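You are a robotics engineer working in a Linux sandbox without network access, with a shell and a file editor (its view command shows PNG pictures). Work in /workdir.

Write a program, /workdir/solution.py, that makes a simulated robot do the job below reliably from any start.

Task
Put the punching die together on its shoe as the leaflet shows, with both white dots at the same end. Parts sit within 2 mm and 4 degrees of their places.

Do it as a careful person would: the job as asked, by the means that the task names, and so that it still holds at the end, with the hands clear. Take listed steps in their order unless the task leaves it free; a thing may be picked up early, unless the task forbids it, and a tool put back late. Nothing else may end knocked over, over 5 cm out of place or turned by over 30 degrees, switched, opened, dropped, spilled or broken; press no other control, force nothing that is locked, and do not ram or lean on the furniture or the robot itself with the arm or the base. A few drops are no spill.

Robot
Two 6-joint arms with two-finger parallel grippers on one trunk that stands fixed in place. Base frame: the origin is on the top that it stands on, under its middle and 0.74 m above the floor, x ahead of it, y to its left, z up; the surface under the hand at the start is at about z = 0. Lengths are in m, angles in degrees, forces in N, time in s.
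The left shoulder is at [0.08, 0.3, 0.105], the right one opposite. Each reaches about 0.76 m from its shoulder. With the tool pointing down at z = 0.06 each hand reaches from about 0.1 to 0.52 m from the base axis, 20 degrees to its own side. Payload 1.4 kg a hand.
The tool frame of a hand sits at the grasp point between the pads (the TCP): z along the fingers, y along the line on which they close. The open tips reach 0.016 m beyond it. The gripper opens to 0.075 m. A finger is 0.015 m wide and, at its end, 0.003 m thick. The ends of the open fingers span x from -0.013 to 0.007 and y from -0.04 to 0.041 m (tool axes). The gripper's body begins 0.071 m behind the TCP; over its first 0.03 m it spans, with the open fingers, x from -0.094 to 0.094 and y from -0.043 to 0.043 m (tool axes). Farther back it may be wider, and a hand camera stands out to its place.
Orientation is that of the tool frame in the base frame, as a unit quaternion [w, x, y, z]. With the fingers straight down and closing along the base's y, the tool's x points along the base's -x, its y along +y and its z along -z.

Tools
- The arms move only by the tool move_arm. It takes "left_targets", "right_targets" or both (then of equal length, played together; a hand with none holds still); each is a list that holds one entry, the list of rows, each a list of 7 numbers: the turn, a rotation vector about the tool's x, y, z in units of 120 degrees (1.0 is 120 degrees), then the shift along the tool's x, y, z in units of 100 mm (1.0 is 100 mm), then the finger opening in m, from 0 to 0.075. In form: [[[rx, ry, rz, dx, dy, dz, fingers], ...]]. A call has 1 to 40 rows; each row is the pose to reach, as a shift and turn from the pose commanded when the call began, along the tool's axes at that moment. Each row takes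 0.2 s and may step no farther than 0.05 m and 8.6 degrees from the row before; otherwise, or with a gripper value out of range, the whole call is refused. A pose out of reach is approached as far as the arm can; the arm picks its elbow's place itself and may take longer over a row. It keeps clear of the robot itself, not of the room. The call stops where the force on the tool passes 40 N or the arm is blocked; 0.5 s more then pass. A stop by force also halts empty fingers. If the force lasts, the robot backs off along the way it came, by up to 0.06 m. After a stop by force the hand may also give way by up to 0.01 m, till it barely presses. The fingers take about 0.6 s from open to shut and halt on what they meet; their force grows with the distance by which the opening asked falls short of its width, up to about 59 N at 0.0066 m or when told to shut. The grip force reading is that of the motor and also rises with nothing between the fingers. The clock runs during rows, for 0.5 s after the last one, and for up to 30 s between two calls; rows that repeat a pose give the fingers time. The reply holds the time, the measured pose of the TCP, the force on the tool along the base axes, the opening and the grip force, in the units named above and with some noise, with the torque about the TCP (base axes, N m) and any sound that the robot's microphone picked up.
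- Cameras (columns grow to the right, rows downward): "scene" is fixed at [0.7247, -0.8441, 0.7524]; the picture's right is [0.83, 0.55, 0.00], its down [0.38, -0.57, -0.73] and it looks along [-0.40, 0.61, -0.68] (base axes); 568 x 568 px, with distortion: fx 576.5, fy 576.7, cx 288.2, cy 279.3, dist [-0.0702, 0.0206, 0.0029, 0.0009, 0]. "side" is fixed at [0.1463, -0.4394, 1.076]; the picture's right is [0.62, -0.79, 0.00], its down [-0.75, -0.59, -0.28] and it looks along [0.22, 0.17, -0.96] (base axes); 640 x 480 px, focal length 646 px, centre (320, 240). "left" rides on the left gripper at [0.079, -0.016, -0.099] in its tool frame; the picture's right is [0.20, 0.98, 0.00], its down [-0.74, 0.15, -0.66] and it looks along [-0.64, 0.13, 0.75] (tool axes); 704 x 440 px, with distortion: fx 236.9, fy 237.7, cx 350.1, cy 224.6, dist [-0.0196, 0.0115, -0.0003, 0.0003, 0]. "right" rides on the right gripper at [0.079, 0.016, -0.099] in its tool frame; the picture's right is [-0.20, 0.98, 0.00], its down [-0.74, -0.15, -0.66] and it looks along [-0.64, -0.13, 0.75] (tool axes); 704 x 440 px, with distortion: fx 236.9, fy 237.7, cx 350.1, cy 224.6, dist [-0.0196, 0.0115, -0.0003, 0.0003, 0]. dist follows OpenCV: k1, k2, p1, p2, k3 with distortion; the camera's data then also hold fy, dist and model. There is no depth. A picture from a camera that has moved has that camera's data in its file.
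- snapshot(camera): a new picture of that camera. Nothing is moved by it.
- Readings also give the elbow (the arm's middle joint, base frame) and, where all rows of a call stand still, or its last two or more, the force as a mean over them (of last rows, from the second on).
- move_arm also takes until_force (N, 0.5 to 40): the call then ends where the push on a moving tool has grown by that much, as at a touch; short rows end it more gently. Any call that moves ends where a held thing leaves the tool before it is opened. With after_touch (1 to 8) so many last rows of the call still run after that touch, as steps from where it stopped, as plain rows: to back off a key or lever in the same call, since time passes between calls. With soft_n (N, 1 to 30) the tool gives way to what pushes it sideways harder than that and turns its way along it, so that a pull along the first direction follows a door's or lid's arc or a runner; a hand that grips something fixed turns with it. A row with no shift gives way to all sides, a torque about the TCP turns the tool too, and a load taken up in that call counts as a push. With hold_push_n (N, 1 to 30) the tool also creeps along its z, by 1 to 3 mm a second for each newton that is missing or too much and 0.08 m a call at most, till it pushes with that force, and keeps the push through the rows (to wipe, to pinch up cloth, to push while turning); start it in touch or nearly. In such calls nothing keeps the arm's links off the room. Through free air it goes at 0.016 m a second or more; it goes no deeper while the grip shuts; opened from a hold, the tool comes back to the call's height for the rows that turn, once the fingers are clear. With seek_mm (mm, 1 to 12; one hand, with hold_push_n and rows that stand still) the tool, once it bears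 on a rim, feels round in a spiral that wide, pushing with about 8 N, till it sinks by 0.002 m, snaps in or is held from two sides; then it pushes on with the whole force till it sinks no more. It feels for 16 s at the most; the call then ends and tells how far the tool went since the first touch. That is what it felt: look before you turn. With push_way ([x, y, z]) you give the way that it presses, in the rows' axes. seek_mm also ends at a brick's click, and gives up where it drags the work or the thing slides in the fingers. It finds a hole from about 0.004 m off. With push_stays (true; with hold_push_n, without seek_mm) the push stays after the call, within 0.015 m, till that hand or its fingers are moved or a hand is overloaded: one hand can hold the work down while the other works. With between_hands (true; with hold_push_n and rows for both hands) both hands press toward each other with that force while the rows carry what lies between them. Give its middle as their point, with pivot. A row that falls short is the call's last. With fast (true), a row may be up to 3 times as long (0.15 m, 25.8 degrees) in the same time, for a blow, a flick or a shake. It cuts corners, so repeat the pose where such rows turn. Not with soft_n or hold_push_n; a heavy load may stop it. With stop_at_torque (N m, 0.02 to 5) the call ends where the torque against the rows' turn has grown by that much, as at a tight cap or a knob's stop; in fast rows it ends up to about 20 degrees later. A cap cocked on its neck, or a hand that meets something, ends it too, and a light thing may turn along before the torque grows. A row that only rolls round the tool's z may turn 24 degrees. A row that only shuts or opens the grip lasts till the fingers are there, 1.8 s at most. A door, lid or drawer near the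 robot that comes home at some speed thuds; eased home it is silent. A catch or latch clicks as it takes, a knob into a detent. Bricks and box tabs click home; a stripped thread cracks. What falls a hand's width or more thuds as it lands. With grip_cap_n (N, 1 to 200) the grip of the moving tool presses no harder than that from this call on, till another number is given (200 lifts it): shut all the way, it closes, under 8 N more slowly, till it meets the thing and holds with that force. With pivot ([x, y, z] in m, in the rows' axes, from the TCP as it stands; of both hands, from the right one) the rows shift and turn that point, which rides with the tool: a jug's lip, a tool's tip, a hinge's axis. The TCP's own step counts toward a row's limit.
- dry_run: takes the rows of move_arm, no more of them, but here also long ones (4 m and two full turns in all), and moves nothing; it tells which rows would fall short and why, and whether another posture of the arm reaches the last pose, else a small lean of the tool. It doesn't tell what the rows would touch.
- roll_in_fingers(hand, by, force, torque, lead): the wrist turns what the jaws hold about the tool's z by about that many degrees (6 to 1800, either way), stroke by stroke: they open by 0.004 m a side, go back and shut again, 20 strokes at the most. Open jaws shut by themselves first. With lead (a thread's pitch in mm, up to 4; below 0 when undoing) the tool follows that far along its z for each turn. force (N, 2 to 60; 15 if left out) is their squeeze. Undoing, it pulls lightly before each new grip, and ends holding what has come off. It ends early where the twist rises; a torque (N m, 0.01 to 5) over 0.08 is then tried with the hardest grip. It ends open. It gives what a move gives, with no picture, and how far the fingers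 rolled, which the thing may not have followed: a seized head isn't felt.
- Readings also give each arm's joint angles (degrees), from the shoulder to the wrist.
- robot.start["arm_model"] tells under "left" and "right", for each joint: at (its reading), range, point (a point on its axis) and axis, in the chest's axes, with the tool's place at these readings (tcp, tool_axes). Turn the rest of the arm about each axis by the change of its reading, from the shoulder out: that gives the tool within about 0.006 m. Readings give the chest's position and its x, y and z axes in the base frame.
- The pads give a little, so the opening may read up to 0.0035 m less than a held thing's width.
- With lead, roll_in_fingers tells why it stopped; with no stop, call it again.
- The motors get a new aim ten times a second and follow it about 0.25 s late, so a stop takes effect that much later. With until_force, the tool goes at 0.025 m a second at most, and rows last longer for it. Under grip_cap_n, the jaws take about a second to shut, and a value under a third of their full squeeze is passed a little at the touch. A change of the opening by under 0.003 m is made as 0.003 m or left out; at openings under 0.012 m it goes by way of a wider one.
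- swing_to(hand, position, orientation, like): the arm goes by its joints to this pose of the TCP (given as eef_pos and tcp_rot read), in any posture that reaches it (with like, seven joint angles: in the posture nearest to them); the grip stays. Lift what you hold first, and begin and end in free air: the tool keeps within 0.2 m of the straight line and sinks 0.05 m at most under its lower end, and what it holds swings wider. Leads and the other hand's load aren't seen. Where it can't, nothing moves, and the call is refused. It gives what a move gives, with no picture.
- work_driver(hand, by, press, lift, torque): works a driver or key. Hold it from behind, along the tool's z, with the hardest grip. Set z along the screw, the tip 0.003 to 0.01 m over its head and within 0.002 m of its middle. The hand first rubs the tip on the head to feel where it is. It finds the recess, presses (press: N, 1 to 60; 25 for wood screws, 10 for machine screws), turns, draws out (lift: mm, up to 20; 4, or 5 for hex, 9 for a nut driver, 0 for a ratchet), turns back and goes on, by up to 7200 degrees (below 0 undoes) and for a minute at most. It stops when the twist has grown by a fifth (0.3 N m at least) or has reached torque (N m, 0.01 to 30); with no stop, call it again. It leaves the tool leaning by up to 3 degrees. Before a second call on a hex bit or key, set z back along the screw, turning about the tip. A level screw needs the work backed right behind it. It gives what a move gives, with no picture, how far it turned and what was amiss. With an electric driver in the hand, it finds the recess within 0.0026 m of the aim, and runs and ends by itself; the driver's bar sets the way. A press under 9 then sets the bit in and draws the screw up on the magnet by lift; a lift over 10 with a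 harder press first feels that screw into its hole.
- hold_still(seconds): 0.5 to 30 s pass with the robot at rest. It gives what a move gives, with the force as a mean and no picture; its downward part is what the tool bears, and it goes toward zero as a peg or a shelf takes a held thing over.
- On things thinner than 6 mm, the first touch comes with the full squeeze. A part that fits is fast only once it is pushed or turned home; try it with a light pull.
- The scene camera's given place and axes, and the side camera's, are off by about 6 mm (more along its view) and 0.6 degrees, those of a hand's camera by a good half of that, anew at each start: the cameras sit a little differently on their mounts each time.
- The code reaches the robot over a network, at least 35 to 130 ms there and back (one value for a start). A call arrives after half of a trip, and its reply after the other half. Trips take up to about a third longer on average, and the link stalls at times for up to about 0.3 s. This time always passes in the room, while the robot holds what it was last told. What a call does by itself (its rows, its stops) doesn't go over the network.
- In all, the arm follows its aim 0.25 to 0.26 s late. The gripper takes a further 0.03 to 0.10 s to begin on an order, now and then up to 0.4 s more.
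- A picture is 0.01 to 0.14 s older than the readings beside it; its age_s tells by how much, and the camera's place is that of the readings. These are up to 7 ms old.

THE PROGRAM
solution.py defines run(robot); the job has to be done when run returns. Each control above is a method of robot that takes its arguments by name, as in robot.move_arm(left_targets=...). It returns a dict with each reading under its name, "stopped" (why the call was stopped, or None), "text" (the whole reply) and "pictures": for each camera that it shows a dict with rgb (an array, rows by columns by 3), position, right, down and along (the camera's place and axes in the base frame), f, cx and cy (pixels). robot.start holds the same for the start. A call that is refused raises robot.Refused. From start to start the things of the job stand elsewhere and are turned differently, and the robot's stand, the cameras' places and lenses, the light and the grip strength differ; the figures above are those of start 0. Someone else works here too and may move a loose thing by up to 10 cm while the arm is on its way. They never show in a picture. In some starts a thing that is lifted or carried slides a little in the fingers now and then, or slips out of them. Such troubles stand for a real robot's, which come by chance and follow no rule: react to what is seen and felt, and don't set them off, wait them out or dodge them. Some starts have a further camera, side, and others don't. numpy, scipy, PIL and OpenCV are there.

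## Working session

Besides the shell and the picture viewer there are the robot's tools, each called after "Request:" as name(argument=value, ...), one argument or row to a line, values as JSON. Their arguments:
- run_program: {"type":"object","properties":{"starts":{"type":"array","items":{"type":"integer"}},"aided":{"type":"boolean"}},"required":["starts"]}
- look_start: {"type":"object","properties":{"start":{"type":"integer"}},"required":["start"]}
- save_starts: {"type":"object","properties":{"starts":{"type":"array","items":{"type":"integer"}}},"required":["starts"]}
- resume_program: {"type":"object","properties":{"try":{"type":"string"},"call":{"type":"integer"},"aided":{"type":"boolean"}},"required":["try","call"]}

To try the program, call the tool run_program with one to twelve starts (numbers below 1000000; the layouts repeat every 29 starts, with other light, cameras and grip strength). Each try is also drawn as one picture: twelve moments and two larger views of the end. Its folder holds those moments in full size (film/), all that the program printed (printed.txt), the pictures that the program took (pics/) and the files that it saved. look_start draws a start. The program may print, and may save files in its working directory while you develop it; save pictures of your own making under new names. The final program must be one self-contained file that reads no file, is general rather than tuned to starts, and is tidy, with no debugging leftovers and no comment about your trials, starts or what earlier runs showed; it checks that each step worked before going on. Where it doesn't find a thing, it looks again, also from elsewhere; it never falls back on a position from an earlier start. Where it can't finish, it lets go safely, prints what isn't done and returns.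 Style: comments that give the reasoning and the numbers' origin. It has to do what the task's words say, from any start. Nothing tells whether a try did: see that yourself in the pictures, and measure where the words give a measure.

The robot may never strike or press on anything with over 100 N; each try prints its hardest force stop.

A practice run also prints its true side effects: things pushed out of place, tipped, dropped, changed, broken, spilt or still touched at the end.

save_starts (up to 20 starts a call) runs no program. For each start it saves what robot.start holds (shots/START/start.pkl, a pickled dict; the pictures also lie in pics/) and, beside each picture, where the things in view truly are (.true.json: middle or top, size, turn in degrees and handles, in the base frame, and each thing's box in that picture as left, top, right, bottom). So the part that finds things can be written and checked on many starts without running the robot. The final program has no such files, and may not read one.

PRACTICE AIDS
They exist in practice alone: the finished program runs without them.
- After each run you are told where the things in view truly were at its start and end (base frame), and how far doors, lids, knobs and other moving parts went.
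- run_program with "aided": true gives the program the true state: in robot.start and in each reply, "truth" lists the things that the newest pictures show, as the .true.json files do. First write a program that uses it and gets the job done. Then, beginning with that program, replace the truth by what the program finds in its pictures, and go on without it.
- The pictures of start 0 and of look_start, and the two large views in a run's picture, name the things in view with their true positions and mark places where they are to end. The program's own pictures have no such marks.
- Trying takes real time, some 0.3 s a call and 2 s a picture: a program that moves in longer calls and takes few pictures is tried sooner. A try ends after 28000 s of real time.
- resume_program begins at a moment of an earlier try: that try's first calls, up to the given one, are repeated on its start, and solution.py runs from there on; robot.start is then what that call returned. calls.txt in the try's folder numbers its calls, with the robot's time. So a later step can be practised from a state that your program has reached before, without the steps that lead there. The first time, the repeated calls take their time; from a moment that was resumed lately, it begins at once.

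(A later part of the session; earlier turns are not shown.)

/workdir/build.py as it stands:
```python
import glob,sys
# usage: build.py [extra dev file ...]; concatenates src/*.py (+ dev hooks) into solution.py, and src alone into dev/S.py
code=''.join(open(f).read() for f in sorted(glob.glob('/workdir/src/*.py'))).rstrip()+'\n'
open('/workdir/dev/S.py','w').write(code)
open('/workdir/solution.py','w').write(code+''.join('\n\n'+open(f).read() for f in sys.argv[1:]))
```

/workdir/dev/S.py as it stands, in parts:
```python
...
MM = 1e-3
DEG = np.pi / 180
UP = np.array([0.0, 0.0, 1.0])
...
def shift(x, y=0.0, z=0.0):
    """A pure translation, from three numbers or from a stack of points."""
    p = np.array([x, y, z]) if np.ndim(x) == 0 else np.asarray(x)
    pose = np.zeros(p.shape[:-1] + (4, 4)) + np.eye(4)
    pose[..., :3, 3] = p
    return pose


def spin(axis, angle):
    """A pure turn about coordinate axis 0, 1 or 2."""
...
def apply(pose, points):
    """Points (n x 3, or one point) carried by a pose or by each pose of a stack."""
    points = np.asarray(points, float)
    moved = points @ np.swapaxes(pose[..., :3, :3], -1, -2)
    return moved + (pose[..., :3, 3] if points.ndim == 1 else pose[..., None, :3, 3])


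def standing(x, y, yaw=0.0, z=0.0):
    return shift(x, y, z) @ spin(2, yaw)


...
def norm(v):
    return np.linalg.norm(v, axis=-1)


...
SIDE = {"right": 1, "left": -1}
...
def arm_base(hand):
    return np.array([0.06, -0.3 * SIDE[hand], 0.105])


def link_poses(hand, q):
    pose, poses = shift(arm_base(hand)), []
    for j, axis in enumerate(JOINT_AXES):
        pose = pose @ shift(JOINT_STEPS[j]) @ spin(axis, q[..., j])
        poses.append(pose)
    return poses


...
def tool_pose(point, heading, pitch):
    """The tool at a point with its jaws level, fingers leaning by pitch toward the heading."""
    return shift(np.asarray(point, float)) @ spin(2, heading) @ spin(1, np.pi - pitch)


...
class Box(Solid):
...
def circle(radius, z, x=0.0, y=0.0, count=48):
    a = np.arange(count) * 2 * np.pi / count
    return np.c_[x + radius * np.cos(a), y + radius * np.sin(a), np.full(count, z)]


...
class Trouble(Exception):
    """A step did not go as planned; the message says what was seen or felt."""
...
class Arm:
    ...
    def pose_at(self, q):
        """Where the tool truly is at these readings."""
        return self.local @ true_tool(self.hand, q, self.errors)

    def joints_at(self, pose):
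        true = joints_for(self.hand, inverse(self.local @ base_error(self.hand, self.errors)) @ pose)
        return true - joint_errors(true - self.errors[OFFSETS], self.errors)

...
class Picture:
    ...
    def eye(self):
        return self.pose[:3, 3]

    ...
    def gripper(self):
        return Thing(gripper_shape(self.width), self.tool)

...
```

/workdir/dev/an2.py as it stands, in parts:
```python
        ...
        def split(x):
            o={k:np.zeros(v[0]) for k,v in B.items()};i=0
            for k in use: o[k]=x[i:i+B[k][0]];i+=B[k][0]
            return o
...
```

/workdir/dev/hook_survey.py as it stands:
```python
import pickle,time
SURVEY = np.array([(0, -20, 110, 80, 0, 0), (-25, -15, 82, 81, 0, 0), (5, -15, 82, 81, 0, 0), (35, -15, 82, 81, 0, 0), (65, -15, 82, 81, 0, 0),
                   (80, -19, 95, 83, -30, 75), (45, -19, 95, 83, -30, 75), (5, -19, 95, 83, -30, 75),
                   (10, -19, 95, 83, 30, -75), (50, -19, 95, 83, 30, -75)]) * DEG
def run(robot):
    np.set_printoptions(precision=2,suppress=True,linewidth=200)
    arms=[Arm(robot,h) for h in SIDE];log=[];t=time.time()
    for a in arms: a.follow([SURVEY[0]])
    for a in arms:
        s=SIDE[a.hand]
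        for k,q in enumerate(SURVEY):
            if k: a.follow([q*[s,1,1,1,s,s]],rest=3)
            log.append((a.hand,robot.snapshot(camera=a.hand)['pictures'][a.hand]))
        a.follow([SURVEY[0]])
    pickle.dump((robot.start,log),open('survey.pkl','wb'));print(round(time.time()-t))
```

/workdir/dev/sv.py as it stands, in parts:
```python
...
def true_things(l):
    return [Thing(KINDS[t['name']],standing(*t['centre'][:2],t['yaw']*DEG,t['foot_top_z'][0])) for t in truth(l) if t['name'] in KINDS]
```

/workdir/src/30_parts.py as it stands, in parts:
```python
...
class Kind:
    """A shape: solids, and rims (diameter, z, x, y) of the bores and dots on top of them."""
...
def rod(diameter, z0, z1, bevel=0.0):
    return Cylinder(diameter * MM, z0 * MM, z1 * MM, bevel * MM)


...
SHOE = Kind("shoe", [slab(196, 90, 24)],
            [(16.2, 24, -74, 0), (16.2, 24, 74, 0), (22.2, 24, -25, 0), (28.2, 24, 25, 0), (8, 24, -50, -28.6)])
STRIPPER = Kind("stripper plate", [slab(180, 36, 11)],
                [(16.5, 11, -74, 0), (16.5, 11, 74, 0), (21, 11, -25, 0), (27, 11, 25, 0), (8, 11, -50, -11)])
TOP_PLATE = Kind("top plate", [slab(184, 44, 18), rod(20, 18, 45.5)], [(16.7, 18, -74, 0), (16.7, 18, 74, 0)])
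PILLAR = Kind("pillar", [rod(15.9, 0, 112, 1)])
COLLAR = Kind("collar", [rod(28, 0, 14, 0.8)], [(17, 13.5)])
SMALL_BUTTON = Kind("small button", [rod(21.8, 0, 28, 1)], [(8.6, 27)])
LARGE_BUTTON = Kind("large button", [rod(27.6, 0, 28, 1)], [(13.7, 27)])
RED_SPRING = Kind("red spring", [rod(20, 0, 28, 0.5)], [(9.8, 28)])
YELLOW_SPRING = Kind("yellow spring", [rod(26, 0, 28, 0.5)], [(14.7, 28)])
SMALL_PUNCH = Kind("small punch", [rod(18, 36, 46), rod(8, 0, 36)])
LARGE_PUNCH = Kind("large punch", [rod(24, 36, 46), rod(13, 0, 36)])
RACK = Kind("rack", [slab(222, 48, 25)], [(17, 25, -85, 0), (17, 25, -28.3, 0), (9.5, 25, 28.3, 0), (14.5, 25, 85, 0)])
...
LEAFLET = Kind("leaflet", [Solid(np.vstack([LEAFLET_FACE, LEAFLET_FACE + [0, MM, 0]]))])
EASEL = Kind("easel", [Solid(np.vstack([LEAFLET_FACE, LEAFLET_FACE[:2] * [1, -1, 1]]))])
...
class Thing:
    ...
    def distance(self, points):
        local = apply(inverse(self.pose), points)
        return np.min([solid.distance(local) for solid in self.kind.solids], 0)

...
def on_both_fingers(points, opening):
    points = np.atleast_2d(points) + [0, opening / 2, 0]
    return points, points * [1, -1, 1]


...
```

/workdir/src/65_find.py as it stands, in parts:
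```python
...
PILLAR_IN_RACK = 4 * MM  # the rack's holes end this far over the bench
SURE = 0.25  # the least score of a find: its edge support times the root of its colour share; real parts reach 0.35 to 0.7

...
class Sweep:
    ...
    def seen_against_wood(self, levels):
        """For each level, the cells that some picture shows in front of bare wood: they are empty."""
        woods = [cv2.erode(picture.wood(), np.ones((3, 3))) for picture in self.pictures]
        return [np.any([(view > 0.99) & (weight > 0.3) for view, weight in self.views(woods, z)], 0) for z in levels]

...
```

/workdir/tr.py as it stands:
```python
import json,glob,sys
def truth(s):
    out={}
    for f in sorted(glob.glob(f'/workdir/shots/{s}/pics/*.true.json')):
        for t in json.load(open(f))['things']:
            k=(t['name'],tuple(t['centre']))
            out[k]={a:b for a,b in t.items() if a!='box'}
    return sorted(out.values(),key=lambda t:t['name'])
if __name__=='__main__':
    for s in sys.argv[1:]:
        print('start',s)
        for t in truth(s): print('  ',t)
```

```bash
cd /workdir
sed -i 's/^SURE = 0.25/SURE = 0.2/' src/65_find.py
cat > src/70_plan.py <<'E'
# ---------------------------------------------------------------------------
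# Planning: which hand takes a part, from where, and by which way.
# ---------------------------------------------------------------------------

# Joint ranges less 3 degrees, by which a command may run ahead. The elbow is straight at 14 degrees.
LOWEST = np.array([-140, -85, 22, -85, -85, -115]) * DEG
HIGHEST = np.array([140, 115, 170, 85.5, 85, 115]) * DEG
FOLDED = np.array([0, -15, 82, 81, 0, 0]) * DEG  # the hand is 0.27 m up and within 0.29 m of its base
PITCHES, HEADINGS = np.arange(-25, 66, 5) * DEG, np.arange(0, 360, 10) * DEG
PAD = np.array([2, 0, 12]) * MM  # a point near the fingertip that has pad all round it

# The width that is gripped, and the fingertips' height over the part's foot (mm): low on flat parts,
# and on the others high enough to stay over whatever the part goes into.
GRIPS = {SMALL_BUTTON: (21.8, 16), LARGE_BUTTON: (27.6, 16), PILLAR: (15.9, 84), COLLAR: (28, 3), STRIPPER: (36, 2),
         RED_SPRING: (20, 12), YELLOW_SPRING: (26, 12), SMALL_PUNCH: (18, 37.5), LARGE_PUNCH: (24, 37.5), TOP_PLATE: (20, 23)}
TAKE_ROOM, RELEASE_ROOM = 14 * MM, 8 * MM  # how much wider than the part the fingers open

# Balls (x, y, z, radius in mm) that fill a finger, y counted outward from its pad, and the rest of the gripper.
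FINGER_BALLS = np.array([(x, r, z, r) for z, r, xs in ((14.5, 1.5, (5.5, 2, -2)), (9, 2.2, (5, 0, -6)), (2, 3, (4, -4, -12)),
                                                       (-8, 4, (3, -5, -13, -21)), (-19, 6, (1, -10, -20, -30)),
                                                       (-33, 9, (-2, -20, -38)), (-53, 13, (-6, -28, -50))) for x in xs]) * MM
BODY_BALLS = np.array([(x, y, z, 12) for x in (-12, -33, -55, -76) for y in (-33, -11, 11, 33) for z in (-75, -103)]
                      + [(-44, 0, -130, 34), (-44, 0, -166, 36), (25, 0, -120, 14), (55, 0, -118, 16)]) * MM
CAMERA_BALL = np.array([86, 17, -107, 15]) * MM
# The wrist's motors and the forearm: link, place on it and radius.
LINK_BALLS = [(3, (0.04, 0, 0.074), 0.04), (3, (0.07, 0, 0.074), 0.04), (3, (0, 0, 0), 0.05)] + [
    (2, (-0.06, 0, z), 0.04) for z in (0.06, 0.12, 0.18)]

TRUNK = Kind("trunk", [rod(130, 0, 75), rod(70, 75, 900)])
ARM_FOOT = Kind("arm's foot", [Box(0.08, 0.21, 0, 0.022), rod(80, 0, 75), rod(110, 75, 150)])
WALL = Kind("wall", [Box(1.6, 0.2, 0, 1.0)])
CLUTTER_HEIGHT = 0.08  # of what else stands on the bench: tins and cartons


def grasps(kind):
    """Tool poses in the part's frame, by pitch and heading."""
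    pitch, heading = np.meshgrid(PITCHES, HEADINGS, indexing="ij")
    under_pad = 4 * MM * np.cos(pitch) + 5 * MM * abs(np.sin(pitch))  # the fingertip's lower corner
    return tool_pose((GRIPS[kind][1] * MM + under_pad)[..., None] * UP, heading, pitch) @ shift(-PAD)


def hovering(tool, kind):
    """The pose from which a part is looked at and approached: fingertips 25 mm over it, and drawn back as they lean."""
    rise = 25 * MM + kind.height - GRIPS[kind][1] * MM
    back = -tool[..., :3, 2] * [1, 1, 0]
    return shift(rise * (UP + 0.7 * back)) @ tool


def same_when_turned(kind, costs):
    """Each heading's cost if the part may be turned in the ways that leave it as it was."""
    if kind.round:
        return np.broadcast_to(costs.min(-1, keepdims=True), costs.shape)
    return np.minimum(costs, np.roll(costs, len(HEADINGS) // 2, -1)) if kind is TOP_PLATE else costs


def within_range(q):
    return ((q > LOWEST) & (q < HIGHEST)).all(-1)


def posture_cost(q):
    """Low for a bent elbow and a wrist near its middle."""
    cost = (np.maximum(50 * DEG - q[..., 2], 0) / (25 * DEG)) ** 2 + (q[..., 4] / (45 * DEG)) ** 2 + (q[..., 5] / (120 * DEG)) ** 2
    return np.where(within_range(q), cost, np.inf)


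def pitch_cost():
    """At 10 degrees the fingertips stand right under the wrist, and the camera still looks well down."""
    return ((PITCHES[:, None] - 8 * DEG) / (25 * DEG)) ** 2


@functools.lru_cache(maxsize=None)
def surface_points(kind):
    """Points about a centimetre apart on a part's outside."""
    points = []
    for solid in kind.solids:
        low, high = solid.points.min(0), solid.points.max(0)
        levels = np.linspace(low[2], high[2], 2 + int((high[2] - low[2]) / 0.015))
        if isinstance(solid, Cylinder):
            points += [circle(solid.r, z, count=8) for z in levels]
        else:
            points.append(list(itertools.product(np.linspace(low[0], high[0], 17), (low[1], 0, high[1]), levels)))
    return np.vstack(points)


def robot_balls(arm, q, opening, loaded=False):
    """Centres (for each posture) and radii of balls that fill the gripper, the forearm and what it carries."""
    camera = CAMERA_BALL * [1, SIDE[arm.hand], 1, 1]
    fingers = [np.c_[centres, FINGER_BALLS[:, 3]] for centres in on_both_fingers(FINGER_BALLS[:, :3], opening)]
    balls = np.vstack(fingers + [BODY_BALLS, camera])
    if loaded:
        load = apply(arm.in_hand, surface_points(arm.held.kind))
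        balls = np.vstack([balls, np.c_[load, np.zeros(len(load))]])
    links = link_poses(arm.hand, q)
    centres = [apply(links[link], point)[..., None, :] for link, point, _ in LINK_BALLS]
    return (np.concatenate([apply(arm.pose_at(q), balls[:, :3])] + centres, -2),
            np.r_[balls[:, 3], [radius for _, _, radius in LINK_BALLS]])


class Bench:
    """What is known to stand on the bench, and how much room that leaves."""

    def __init__(self, arms):
        self.arms, self.things = arms, []
        self.fixed = [Thing(TRUNK, np.eye(4))] + [Thing(ARM_FOOT, standing(*arm_base(arm.hand)[:2])) for arm in arms]
        self.sweep = None

    def map_clutter(self, sweep):
        """Whatever is neither bare wood nor a known thing is kept clear of as well."""
        for thing in self.things:
            if thing.kind is LEAFLET:
                self.fixed += [Thing(EASEL, thing.pose), Thing(WALL, thing.pose @ shift(0, 0.26))]
        bare, *above = sweep.seen_against_wood((0.0, 0.025, 0.05))
        cells = np.dstack([sweep.spot(np.moveaxis(np.indices(sweep.shape), 0, -1)), np.full(sweep.shape, 5 * MM)])
        known = np.min([thing.distance(cells) for thing in self.things + self.fixed[:-1]], 0) < 0.025
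        # Slivers under 3 cm are what parts hide from the cameras, not things.
        clutter = cv2.morphologyEx((~(bare | np.any(above, 0) | known)).astype(np.uint8), cv2.MORPH_OPEN, np.ones((15, 15)))
        self.sweep = sweep
        self.to_clutter = cv2.distanceTransform(1 - clutter, cv2.DIST_L2, 3) * sweep.CELL

    def beside_clutter(self, points):
        cells = np.clip(((points[..., :2] - self.sweep.low) / self.sweep.CELL).astype(int), 0, np.array(self.sweep.shape) - 1)
        return self.to_clutter[cells[..., 0], cells[..., 1]]

    def room(self, arm, q, opening, loaded=False, ignore=(), also=()):
        """For each posture, the narrowest gap between the arm and anything else, up to 2 cm."""
        centres, radii = robot_balls(arm, q, opening, loaded)
        gaps = np.minimum(centres[..., 2] - radii, 0.02)
        if self.sweep:
            gaps = np.minimum(gaps, np.maximum(self.beside_clutter(centres), centres[..., 2] - CLUTTER_HEIGHT) - radii)
        radii = np.broadcast_to(radii, gaps.shape)
        for thing in [thing for thing in self.things if thing not in ignore and thing is not arm.held] + self.fixed + list(also):
            low, high = (pick(apply(thing.pose, thing.kind.points), 0) for pick in (np.min, np.max))
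            near = np.maximum(low - centres, centres - high).max(-1) < radii + 0.02
            if near.any():
                gaps[near] = np.minimum(gaps[near], thing.distance(centres[near]) - radii[near])
        gap = gaps.min(-1)
        # The arms' own links, as thick lines: the other arm's, and this one's upper arm.
        for other in self.arms:
            links = link_poses(other.hand, q if other is arm else other.q)
            chain = [links[1][..., :3, 3], links[2][..., :3, 3]]
            if other is not arm:
                chain += [links[3][:3, 3], apply(links[3], (0.07, 0, 0.074)), apply(other.pose, (-0.044, 0, -0.09)), other.pose[:3, 3]]
            for start, end in zip(chain, chain[1:]):
                start, span = start[..., None, :], (end - start)[..., None, :]
                count = -3 if other is arm else None  # the forearm may lie along the upper arm
                offsets = centres[..., :count, :] - start
                along = np.clip((offsets * span).sum(-1) / (span * span).sum(-1), 0, 1)
                thickness = 0.04 if other is arm else 0.08
                gap = np.minimum(gap, (norm(offsets - along[..., None] * span) - radii[..., :count]).min(-1) - thickness)
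        return gap

    def costs(self, arm, kind, tools, opening, ignore=(), also=(), check=True):
        """The cost of each grasp, given the tool's poses from the lowest to the highest; infinite if it won't do."""
        q = arm.joints_at(np.array(tools))
        cost = posture_cost(q).max(0)
        if kind is STRIPPER:  # its flat sides have to lie on the pads
            cost[..., np.arange(len(HEADINGS)) % (len(HEADINGS) // 2) > 0] = np.inf
        if check and np.isfinite(cost).any():
            open_ = np.isfinite(cost)
            # The fingertips are meant to come within 2 mm of what is under them, so that height is judged apart.
            lowest = self.room(arm, q[0][open_], opening, ignore=ignore, also=also)
            raised = arm.joints_at(shift(5 * MM * UP) @ tools[0][open_])
            postures = np.concatenate([np.where(np.isnan(raised), q[1][open_], raised)[None], q[1:, open_]])
            gap = self.room(arm, postures, opening, ignore=ignore, also=also).min(0)
            cost[open_] += np.where((lowest > 0.5 * MM) & (gap > 2.5 * MM), np.maximum(7 * MM - gap, 0) / (2 * MM), np.inf)
        return cost

    def table_costs(self, arm, thing, pose=None, check=True):
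        """Costs of taking the thing from the bench or the rack, or of setting it down at that pose."""
        kind = thing.kind
        tool = (thing.pose if pose is None else pose)[..., None, None, :, :] @ grasps(kind)
        hover = hovering(tool, kind)
        tools = [tool, shift((hover - tool)[..., :3, 3] / 2) @ tool, hover] if check else [tool, hover]
        if kind is PILLAR:
            tools.append(shift(0.035 * UP) @ tool)
        there = [Thing(kind, pose)] if check and pose is not None else []
        return pitch_cost() + self.costs(arm, kind, tools, GRIPS[kind][0] * MM + TAKE_ROOM, [thing] * len(there), there, check)

    def seat_costs(self, arm, thing, seat):
        """Costs of fitting the thing, and for each grasp how far over its seat it has to be let go."""
        kind = thing.kind
        tool = seat.pose @ grasps(kind)
        top = seat.entry + seat.HOVER - seat.pose[2, 3]
        best, drop = np.full(tool.shape[:2], np.inf), np.zeros(tool.shape[:2])
        for extra in np.array([0, 4, 8, 12, 16] if seat.on_pillar else [0]) * MM:
            low = seat.short + extra
            tools = [shift(height * UP) @ tool for height in np.linspace(low, top, 4)]
            # The fitting is where the pitch matters most; and a longer slide is a little worse.
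            cost = 2 * pitch_cost() + self.costs(arm, kind, tools, GRIPS[kind][0] * MM + RELEASE_ROOM, [thing]) + extra / (10 * MM)
            drop[cost < best] = low
            best = np.minimum(best, cost)
        return best, drop

    def best_carry(self, kind, taking, leaving):
        """The cheapest (cost, arm, tool in the part's frame when taken, and when left, index of the latter)."""
        total = np.array([same_when_turned(kind, a) + b for a, b in zip(taking, leaving)])
        hand, pitch, heading = np.unravel_index(total.argmin(), total.shape)
        turns = range(len(HEADINGS)) if kind.round else (0, len(HEADINGS) // 2) if kind is TOP_PLATE else (0,)
        first = min(((heading + turn) % len(HEADINGS) for turn in turns), key=lambda i: taking[hand][pitch, i])
        return Carry(total.min(), self.arms[hand], grasps(kind)[pitch, first], grasps(kind)[pitch, heading], (hand, pitch, heading))

    def free_spots(self, thing):
        """Poses on bare bench, 3 cm apart, with room for the fingers all round the thing."""
        spots = np.array(list(itertools.product(np.arange(0.1, 0.6, 0.03), np.arange(-0.66, 0.67, 0.03))))
        reach = np.min([norm(spots - arm_base(arm.hand)[:2]) for arm in self.arms], 0)
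        spots = shift(np.c_[spots, np.zeros(len(spots))][(reach > 0.18) & (reach < 0.53)])
        yaws = HEADINGS[:1] if thing.kind.round else HEADINGS
        feet = apply(spots[:, None] @ spin(2, yaws), surface_points(thing.kind)[::2] * [1, 1, 0] + 5 * MM * UP)
        gap = np.min([other.distance(feet) for other in self.things + self.fixed if other is not thing]
                     + [self.beside_clutter(feet)], 0).min(-1)
        return spots[(gap > 0.025).any(1)], yaws, gap[(gap > 0.025).any(1)]

    def plan(self, thing, seat, relays=True):
        """The next carry of the thing toward its seat: straight there, or to a spot from which that is easier."""
        kind = thing.kind
        taking = [self.table_costs(arm, thing) for arm in self.arms]
        fitting, drops = zip(*(self.seat_costs(arm, thing, seat) for arm in self.arms))
        best = self.best_carry(kind, taking, fitting)
        best.drop = np.array(drops)[best.index]
        relay_cost = 3 + np.min(taking) + np.min(fitting)  # a carry more is worth about 30 degrees of pitch at the seat
        if not relays or best.cost <= relay_cost + 1 or not np.isfinite(relay_cost):
            return best
        # Spots are ranked by the arms' reach alone, which is quick, and only the first ones checked for room.
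        spots, yaws, gap = self.free_spots(thing)
        there = np.array([self.table_costs(arm, Thing(TOP_PLATE if kind is STRIPPER else kind, None), spots, False) for arm in self.arms], np.float32)
        legs = [np.array([same_when_turned(kind, cost) for cost in ends], np.float32)[:, None] for ends in (taking, fitting)]
        arrive, leave = (np.array([(np.roll(there, -turn, -1) + leg).min((0, 2, 3)) for turn in range(len(yaws))]).T for leg in legs)
        nearer = 20 + 20 * norm(spots[:, :2, 3] - seat.pose[:2, 3])[:, None]  # where even that takes a further carry
        rank = np.where(gap > 0.025, arrive + np.minimum(leave, nearer) + np.maximum(0.05 - gap, 0) / 0.02, np.inf)
        for _ in range(16):
            spot, turn = np.unravel_index(rank.argmin(), rank.shape)
            if not rank[spot, turn] + 3 < best.cost:
                break
            pose = spots[spot] @ spin(2, yaws[turn])
            there = [self.table_costs(arm, thing, pose) for arm in self.arms]
            relay = self.best_carry(kind, taking, there)
            relay.cost += 3 + min(self.best_carry(kind, there, fitting).cost, nearer[spot, 0]) + max(0.05 - gap[spot, turn], 0) / 0.02
            relay.spot = pose
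            best = min(best, relay, key=lambda carry: carry.cost)
            rank[spot] = np.inf
        return best

    def way_to(self, arm, goal):
        """Postures that lead to the goal with room to spare: lifted at the shoulder as far as it takes."""
        def lifted(q, angle):
            return np.clip(q + np.array([0, -1, 0, 1, 0, 0]) * angle * DEG, LOWEST, np.maximum(HIGHEST, q))

        def folded(q):
            return np.r_[q[0], FOLDED[1:4], q[4:] / 2]

        ways = [[lifted(arm.q, a), lifted(goal, b)] for a, b in sorted(itertools.product((0, 6, 13, 22, 34), repeat=2), key=sum)]
        ways += [[lifted(arm.q, a), folded(arm.q), folded(goal), lifted(goal, b)] for a in (6, 22) for b in (6, 22)]
        best, widest = None, 0
        for way in ways:
            corners = np.array([arm.q] + way + [goal])
            q = np.vstack([np.linspace(a, b, 2 + int(abs(b - a).max() / (1.5 * DEG))) for a, b in zip(corners, corners[1:])])
            gap = self.room(arm, q, arm.width if arm.held else max(arm.width, arm.opening), arm.held is not None)
            # Near its ends a way cannot have more room than they have; from there on it wants 15 mm.
            tips = arm.pose_at(q)[:, :3, 3]
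            wanted = np.minimum(15 * MM, np.minimum(*(max(gap[end] - MM, -0.02) + norm(tips - tips[end]) / 8 for end in (0, -1))))
            spare = (gap - wanted).min() + 10 * MM
            if spare > widest:
                best, widest = corners[1:], spare
            if spare >= 10 * MM:
                break
        if best is None:
            raise Trouble(f"no free way for the {arm.hand} arm")
        return [q for q, before in zip(best, [arm.q] + list(best)) if abs(q - before).max() > 1e-6] or [goal]


class Carry:
    def __init__(self, cost, arm, taken, left, index):
        self.cost, self.arm, self.taken, self.left, self.index = cost, arm, taken, left, index
        self.spot = None  # where the part is set down on the bench, if it does not go to its seat
        self.drop = 0.0


class Seat:
    """A part's place on the shoe: its pose there, and the height (entry) at which its foot has to find its way in."""
    HOVER = 15 * MM

    def __init__(self, shoe, kind, x, z, entry):
        self.shoe, self.kind, self.offset = shoe, kind, shift(x * MM, 0, z * MM)
        self.rise = (entry - z) * MM
        self.on_pillar = kind in (COLLAR, STRIPPER, TOP_PLATE)
        # A button goes in as far as the fingertips let it.
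        self.short = self.rise - (GRIPS[kind][1] - 1.5) * MM if kind in (SMALL_BUTTON, LARGE_BUTTON) else 0.0

    @property
    def pose(self):
        return self.shoe.pose @ self.offset

    @property
    def entry(self):
        return self.pose[2, 3] + self.rise


# The leaflet's steps in their order: part, place along the shoe, height of its foot when seated and
# of what it meets first (mm). The small button, the red spring and the small punch go at the dot's end.
STEPS = [
    [(SMALL_BUTTON, -25, 0, 24), (LARGE_BUTTON, 25, 0, 24)],
    [(PILLAR, -74, 0, 24), (PILLAR, 74, 0, 24)],
    [(COLLAR, -74, 24, 112), (COLLAR, 74, 24, 112)],
    [(STRIPPER, 0, 38, 112)],
    [(RED_SPRING, -25, 46, 49), (YELLOW_SPRING, 25, 46, 49)],
    [(SMALL_PUNCH, -25, 38, 74), (LARGE_PUNCH, 25, 38, 74)],
    [(TOP_PLATE, 0, 84, 112)],
]


E
python3 build.py dev/hook_survey.py
cat > dev/p1.py <<'E'
from sv import *
def bench_for(l):
    class R: start=pickle.load(open('/workdir/shots/0/start.pkl','rb'))
    arms=[Arm(R,h) for h in SIDE]
    for a in arms: a.q=FOLDED.copy();a.errors[:]=0
    B=Bench(arms);B.things=true_things(l)
    L=[t for t in truth(l) if t['name']=='leaflet'] or [dict(centre=[.598,.22],yaw=-93)]
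    lp=standing(*L[0]['centre'][:2],L[0]['yaw']*DEG);B.fixed+=[Thing(EASEL,lp),Thing(WALL,lp@shift(0,.26))]
    pl=sorted([t.pose for t in B.things if t.kind is PILLAR],key=lambda T:T[:3,3]@T[:3,0]);B.things.append(Thing(RACK,pl[0]@shift(.085,0,-.004)))
    class SW: low=np.array([-.1,-.75]);CELL=.002;shape=(500,750)
    B.sweep=SW;c=np.ones(SW.shape,np.uint8)
    for t in truth(l):
        if 'tin' in t['name'] or 'carton' in t['name']:
            pts=apply(standing(*t['centre'][:2],t['yaw']*DEG),np.array([[1,1,0],[1,-1,0],[-1,-1,0],[-1,1,0]])*t['size']/2)[:,:2];cv2.fillConvexPoly(c,((pts-SW.low)/.002).astype(np.int32)[:,::-1],0)
    B.to_clutter=cv2.distanceTransform(c,cv2.DIST_L2,3)*.002
    return B
if __name__=='__main__':
  for l in map(int,sys.argv[1:]) if sys.argv[1:] else range(29):
    B=bench_for(l);shoe=[t for t in B.things if t.kind is SHOE];done=[];o='';t0=time.time()
    if not shoe: print(l,'no shoe');continue
    for st in sum(STEPS,[]):
        seat=Seat(shoe[0],*st);c=[t for t in B.things if t.kind is st[0] and t not in done];nm=''.join(w[0] for w in st[0].name.split()).upper()
        if not c: o+=f' {nm}?';continue
        t=c[0];o+=' '+nm+':'
        for k in range(4):
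            p=B.plan(t,seat)
            if not np.isfinite(p.cost): o+='FAIL(r%.3f)'%min(norm(t.pose[:2,3]-arm_base(h)[:2]) for h in SIDE);break
            o+=p.arm.hand[0]+'%d'%round(PITCHES[p.index[1]]/DEG)
            if p.spot is None: o+='+%d'%round(p.drop/MM) if seat.on_pillar and p.drop else '';break
            t.pose=p.spot;o+='>'
        t.pose=seat.pose;done.append(t)
    print(l,'%.0fs'%(time.time()-t0),o,flush=True)
E
python3 dev/p1.py 2>&1 | tail -40
```

```text
0 6s  SB:r15 LB:r20 P:r15 P:r30 C:r20+4 C:r30 SP:r35 RS:r15 YS:r20 SP:r20 LP:r25 TP:r25
1 10s  SB:r10 LB:r35 P:r10 P:r10 C:r10+8 C:r10+8 SP:r25 RS:r10 YS:r10 SP:r10 LP:r10 TP:r30
2 19s  SB:r10 LB:r10 P:r10 P:r10 C:r10+8 C:r20+4 SP:r10 RS:r10 YS:r5 SP:r10 LP:r10 TP:r55>r10
3 11s  SB:r10 LB:r10 P:r10 P:r10 C:r10+8 C:r10+8 SP:l30 RS:r15 YS:r25 SP:r10 LP:r10 TP:r10
4 12s  SB:r10 LB:r10 P:r10 P:r10 C:r15+8 C:r10+8 SP:l5>r10 RS:r35 YS:r15 SP:r25 LP:r0 TP:r10
5 11s  SB:l10 LB:l10 P:l25 P:l20 C:l10+8 C:l20+4 SP:FAIL(r0.575) RS:l10 YS:l10 SP:l10 LP:l10 TP:l15
6 14s  SB:r15 LB:r10 P:r10 P:r10 C:r10+8 C:r35 SP:l5>r10 RS:r10 YS:r10 SP:r10 LP:r10 TP:r25
7 12s  SB:l10 LB:l10 P:l25 P:l20 C:l10+8 C:r-15 SP:FAIL(r0.590) RS:l10 YS:l5 SP:l10 LP:l10 TP:l10
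8 10s  SB:l10 LB:l10 P:l10 P:l10 C:l10+8 C:l-5 SP:l5 RS:l10 YS:l10 SP:l10 LP:l10 TP:l20
9 8s  SB:r10 LB:r40 P:r10 P:r20 C:r15+8 C:r20+4 SP:r-10+8 RS:r40 YS:r10 SP:r15 LP:r15 TP:r20
10 12s  SB:l15 LB:r15 P:l10 P:l10 C:l10+8 C:l-5 SP:l5 RS:r20 YS:l10 SP:l5 LP:l0 TP:r25
11 13s  SB:r10 LB:FAIL(r0.733) P:r15 P:r10 C:r15+8 C:r10+8 SP:l5>r10 RS:r20 YS:r10 SP:r10 LP:r5 TP:r30
12 13s  SB:r10 LB:r10 P:r15 P:r10 C:r15+8 C:r30 SP:l10>r5 RS:r10 YS:r40 SP:r10 LP:r10 TP:r10
13 11s  SB:l10 LB:l10 P:l25 P:l20 C:l10+8 C:l10+8 SP:FAIL(r0.639) RS:l10 YS:l10 SP:l10 LP:l10 TP:l10
14 10s  SB:l10 LB:l10 P:l25 P:l20 C:l10+8 C:l15+8 SP:FAIL(r0.622) RS:l10 YS:l10 SP:l25 LP:l10 TP:l10
15 10s  SB:r10 LB:r10 P:r10 P:r10 C:r10+8 C:r45 SP:r15 RS:r10 YS:r10 SP:r40 LP:r10 TP:r20
16 19s  SB:l10 LB:l10 P:l10 P:l10 C:l10+8 C:r20+4 SP:l5 RS:l10 YS:l5 SP:l10 LP:l-5 TP:r10>l10
17 17s  SB:r10 LB:r10 P:r10 P:r10 C:r15+8 C:r10+8 SP:r20 RS:r10 YS:r15 SP:r10 LP:r10 TP:r45>r10
18 15s  SB:l10 LB:l10 P:l25 P:l20 C:l-5 C:l15+8 SP:l20>l5 RS:l10 YS:l10 SP:l10 LP:l10 TP:l10
19 11s  SB:r10 LB:r10 P:r10 P:r10 C:r35 C:r10+8 SP:r20 RS:r10 YS:r15 SP:r10 LP:r5 TP:r15
20 13s  SB:r15 LB:r10 P:r25 P:r15 C:r25 C:r15+8 SP:r-15+12 RS:r15 YS:r30 SP:r20 LP:r15 TP:r45
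21 11s  SB:r10 LB:r10 P:r10 P:r15 C:r10+8 C:FAIL(r0.677) SP:r20 RS:r20 YS:r10 SP:r10 LP:r10 TP:r25
22 14s  SB:r10 LB:r20 P:r10 P:r10 C:r10+8 C:FAIL(r0.690) SP:l5>r5 RS:r30 YS:r15 SP:r10 LP:r10 TP:r10
23 16s  SB:r10 LB:r10 P:r10 P:r10 C:r10+8 C:r10+8 SP:r5 RS:r25 YS:r15 SP:r10 LP:r10 TP:r50
24 8s  SB:r50 LB:r25 P:r15 P:r10 C:r35 C:r15+8 SP:r35 RS:r10 YS:r10 SP:r15 LP:r15 TP:r15
25 15s  SB:r10 LB:r55>r10 P:r10 P:r15 C:r30 C:r20+4 SP:l10>r10 RS:r20 YS:r10 SP:r-10 LP:r10 TP:r10
26 14s  SB:r10 LB:r10 P:r10 P:r10 C:l10+8 C:r10+8 SP:l15 RS:r10 YS:r40 SP:r10 LP:r10 TP:r10
27 15s  SB:r45 LB:r25 P:r10 P:r10 C:r10+8 C:r15+8 SP:l5>r10 RS:r10 YS:FAIL(r0.684) SP:r10 LP:r10 TP:r10
28 12s  SB:r10 LB:r10 P:r10 P:r15 C:r40 C:r15+8 SP:r10 RS:r10 YS:r10 SP:r10 LP:r10 TP:r25
```

```bash
cd /workdir && ls -R src dev | head -80 && wc -l src/*.py
```

```text
dev:
C.pkl
S.py
__pycache__
an1.py
an2.py
an3.py
an4.py
ba.py
c2.py
c3.py
col.py
cov.py
d1.py
dims.py
edge0.py
f1.py
fing.py
fing2.py
fit1.py
hook_survey.py
kin.py
l1.py
l2.py
o1.py
o2.py
p1.py
sv.py
t1.py
vis0.py

dev/__pycache__:
kin.cpython-313.pyc

src:
10_basics.py
20_solids.py
30_parts.py
40_arm.py
50_pictures.py
60_fit.py
65_find.py
70_plan.py
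  147 src/10_basics.py
   73 src/20_solids.py
   83 src/30_parts.py
  144 src/40_arm.py
  228 src/50_pictures.py
  153 src/60_fit.py
  182 src/65_find.py
  310 src/70_plan.py
 1320 total
```

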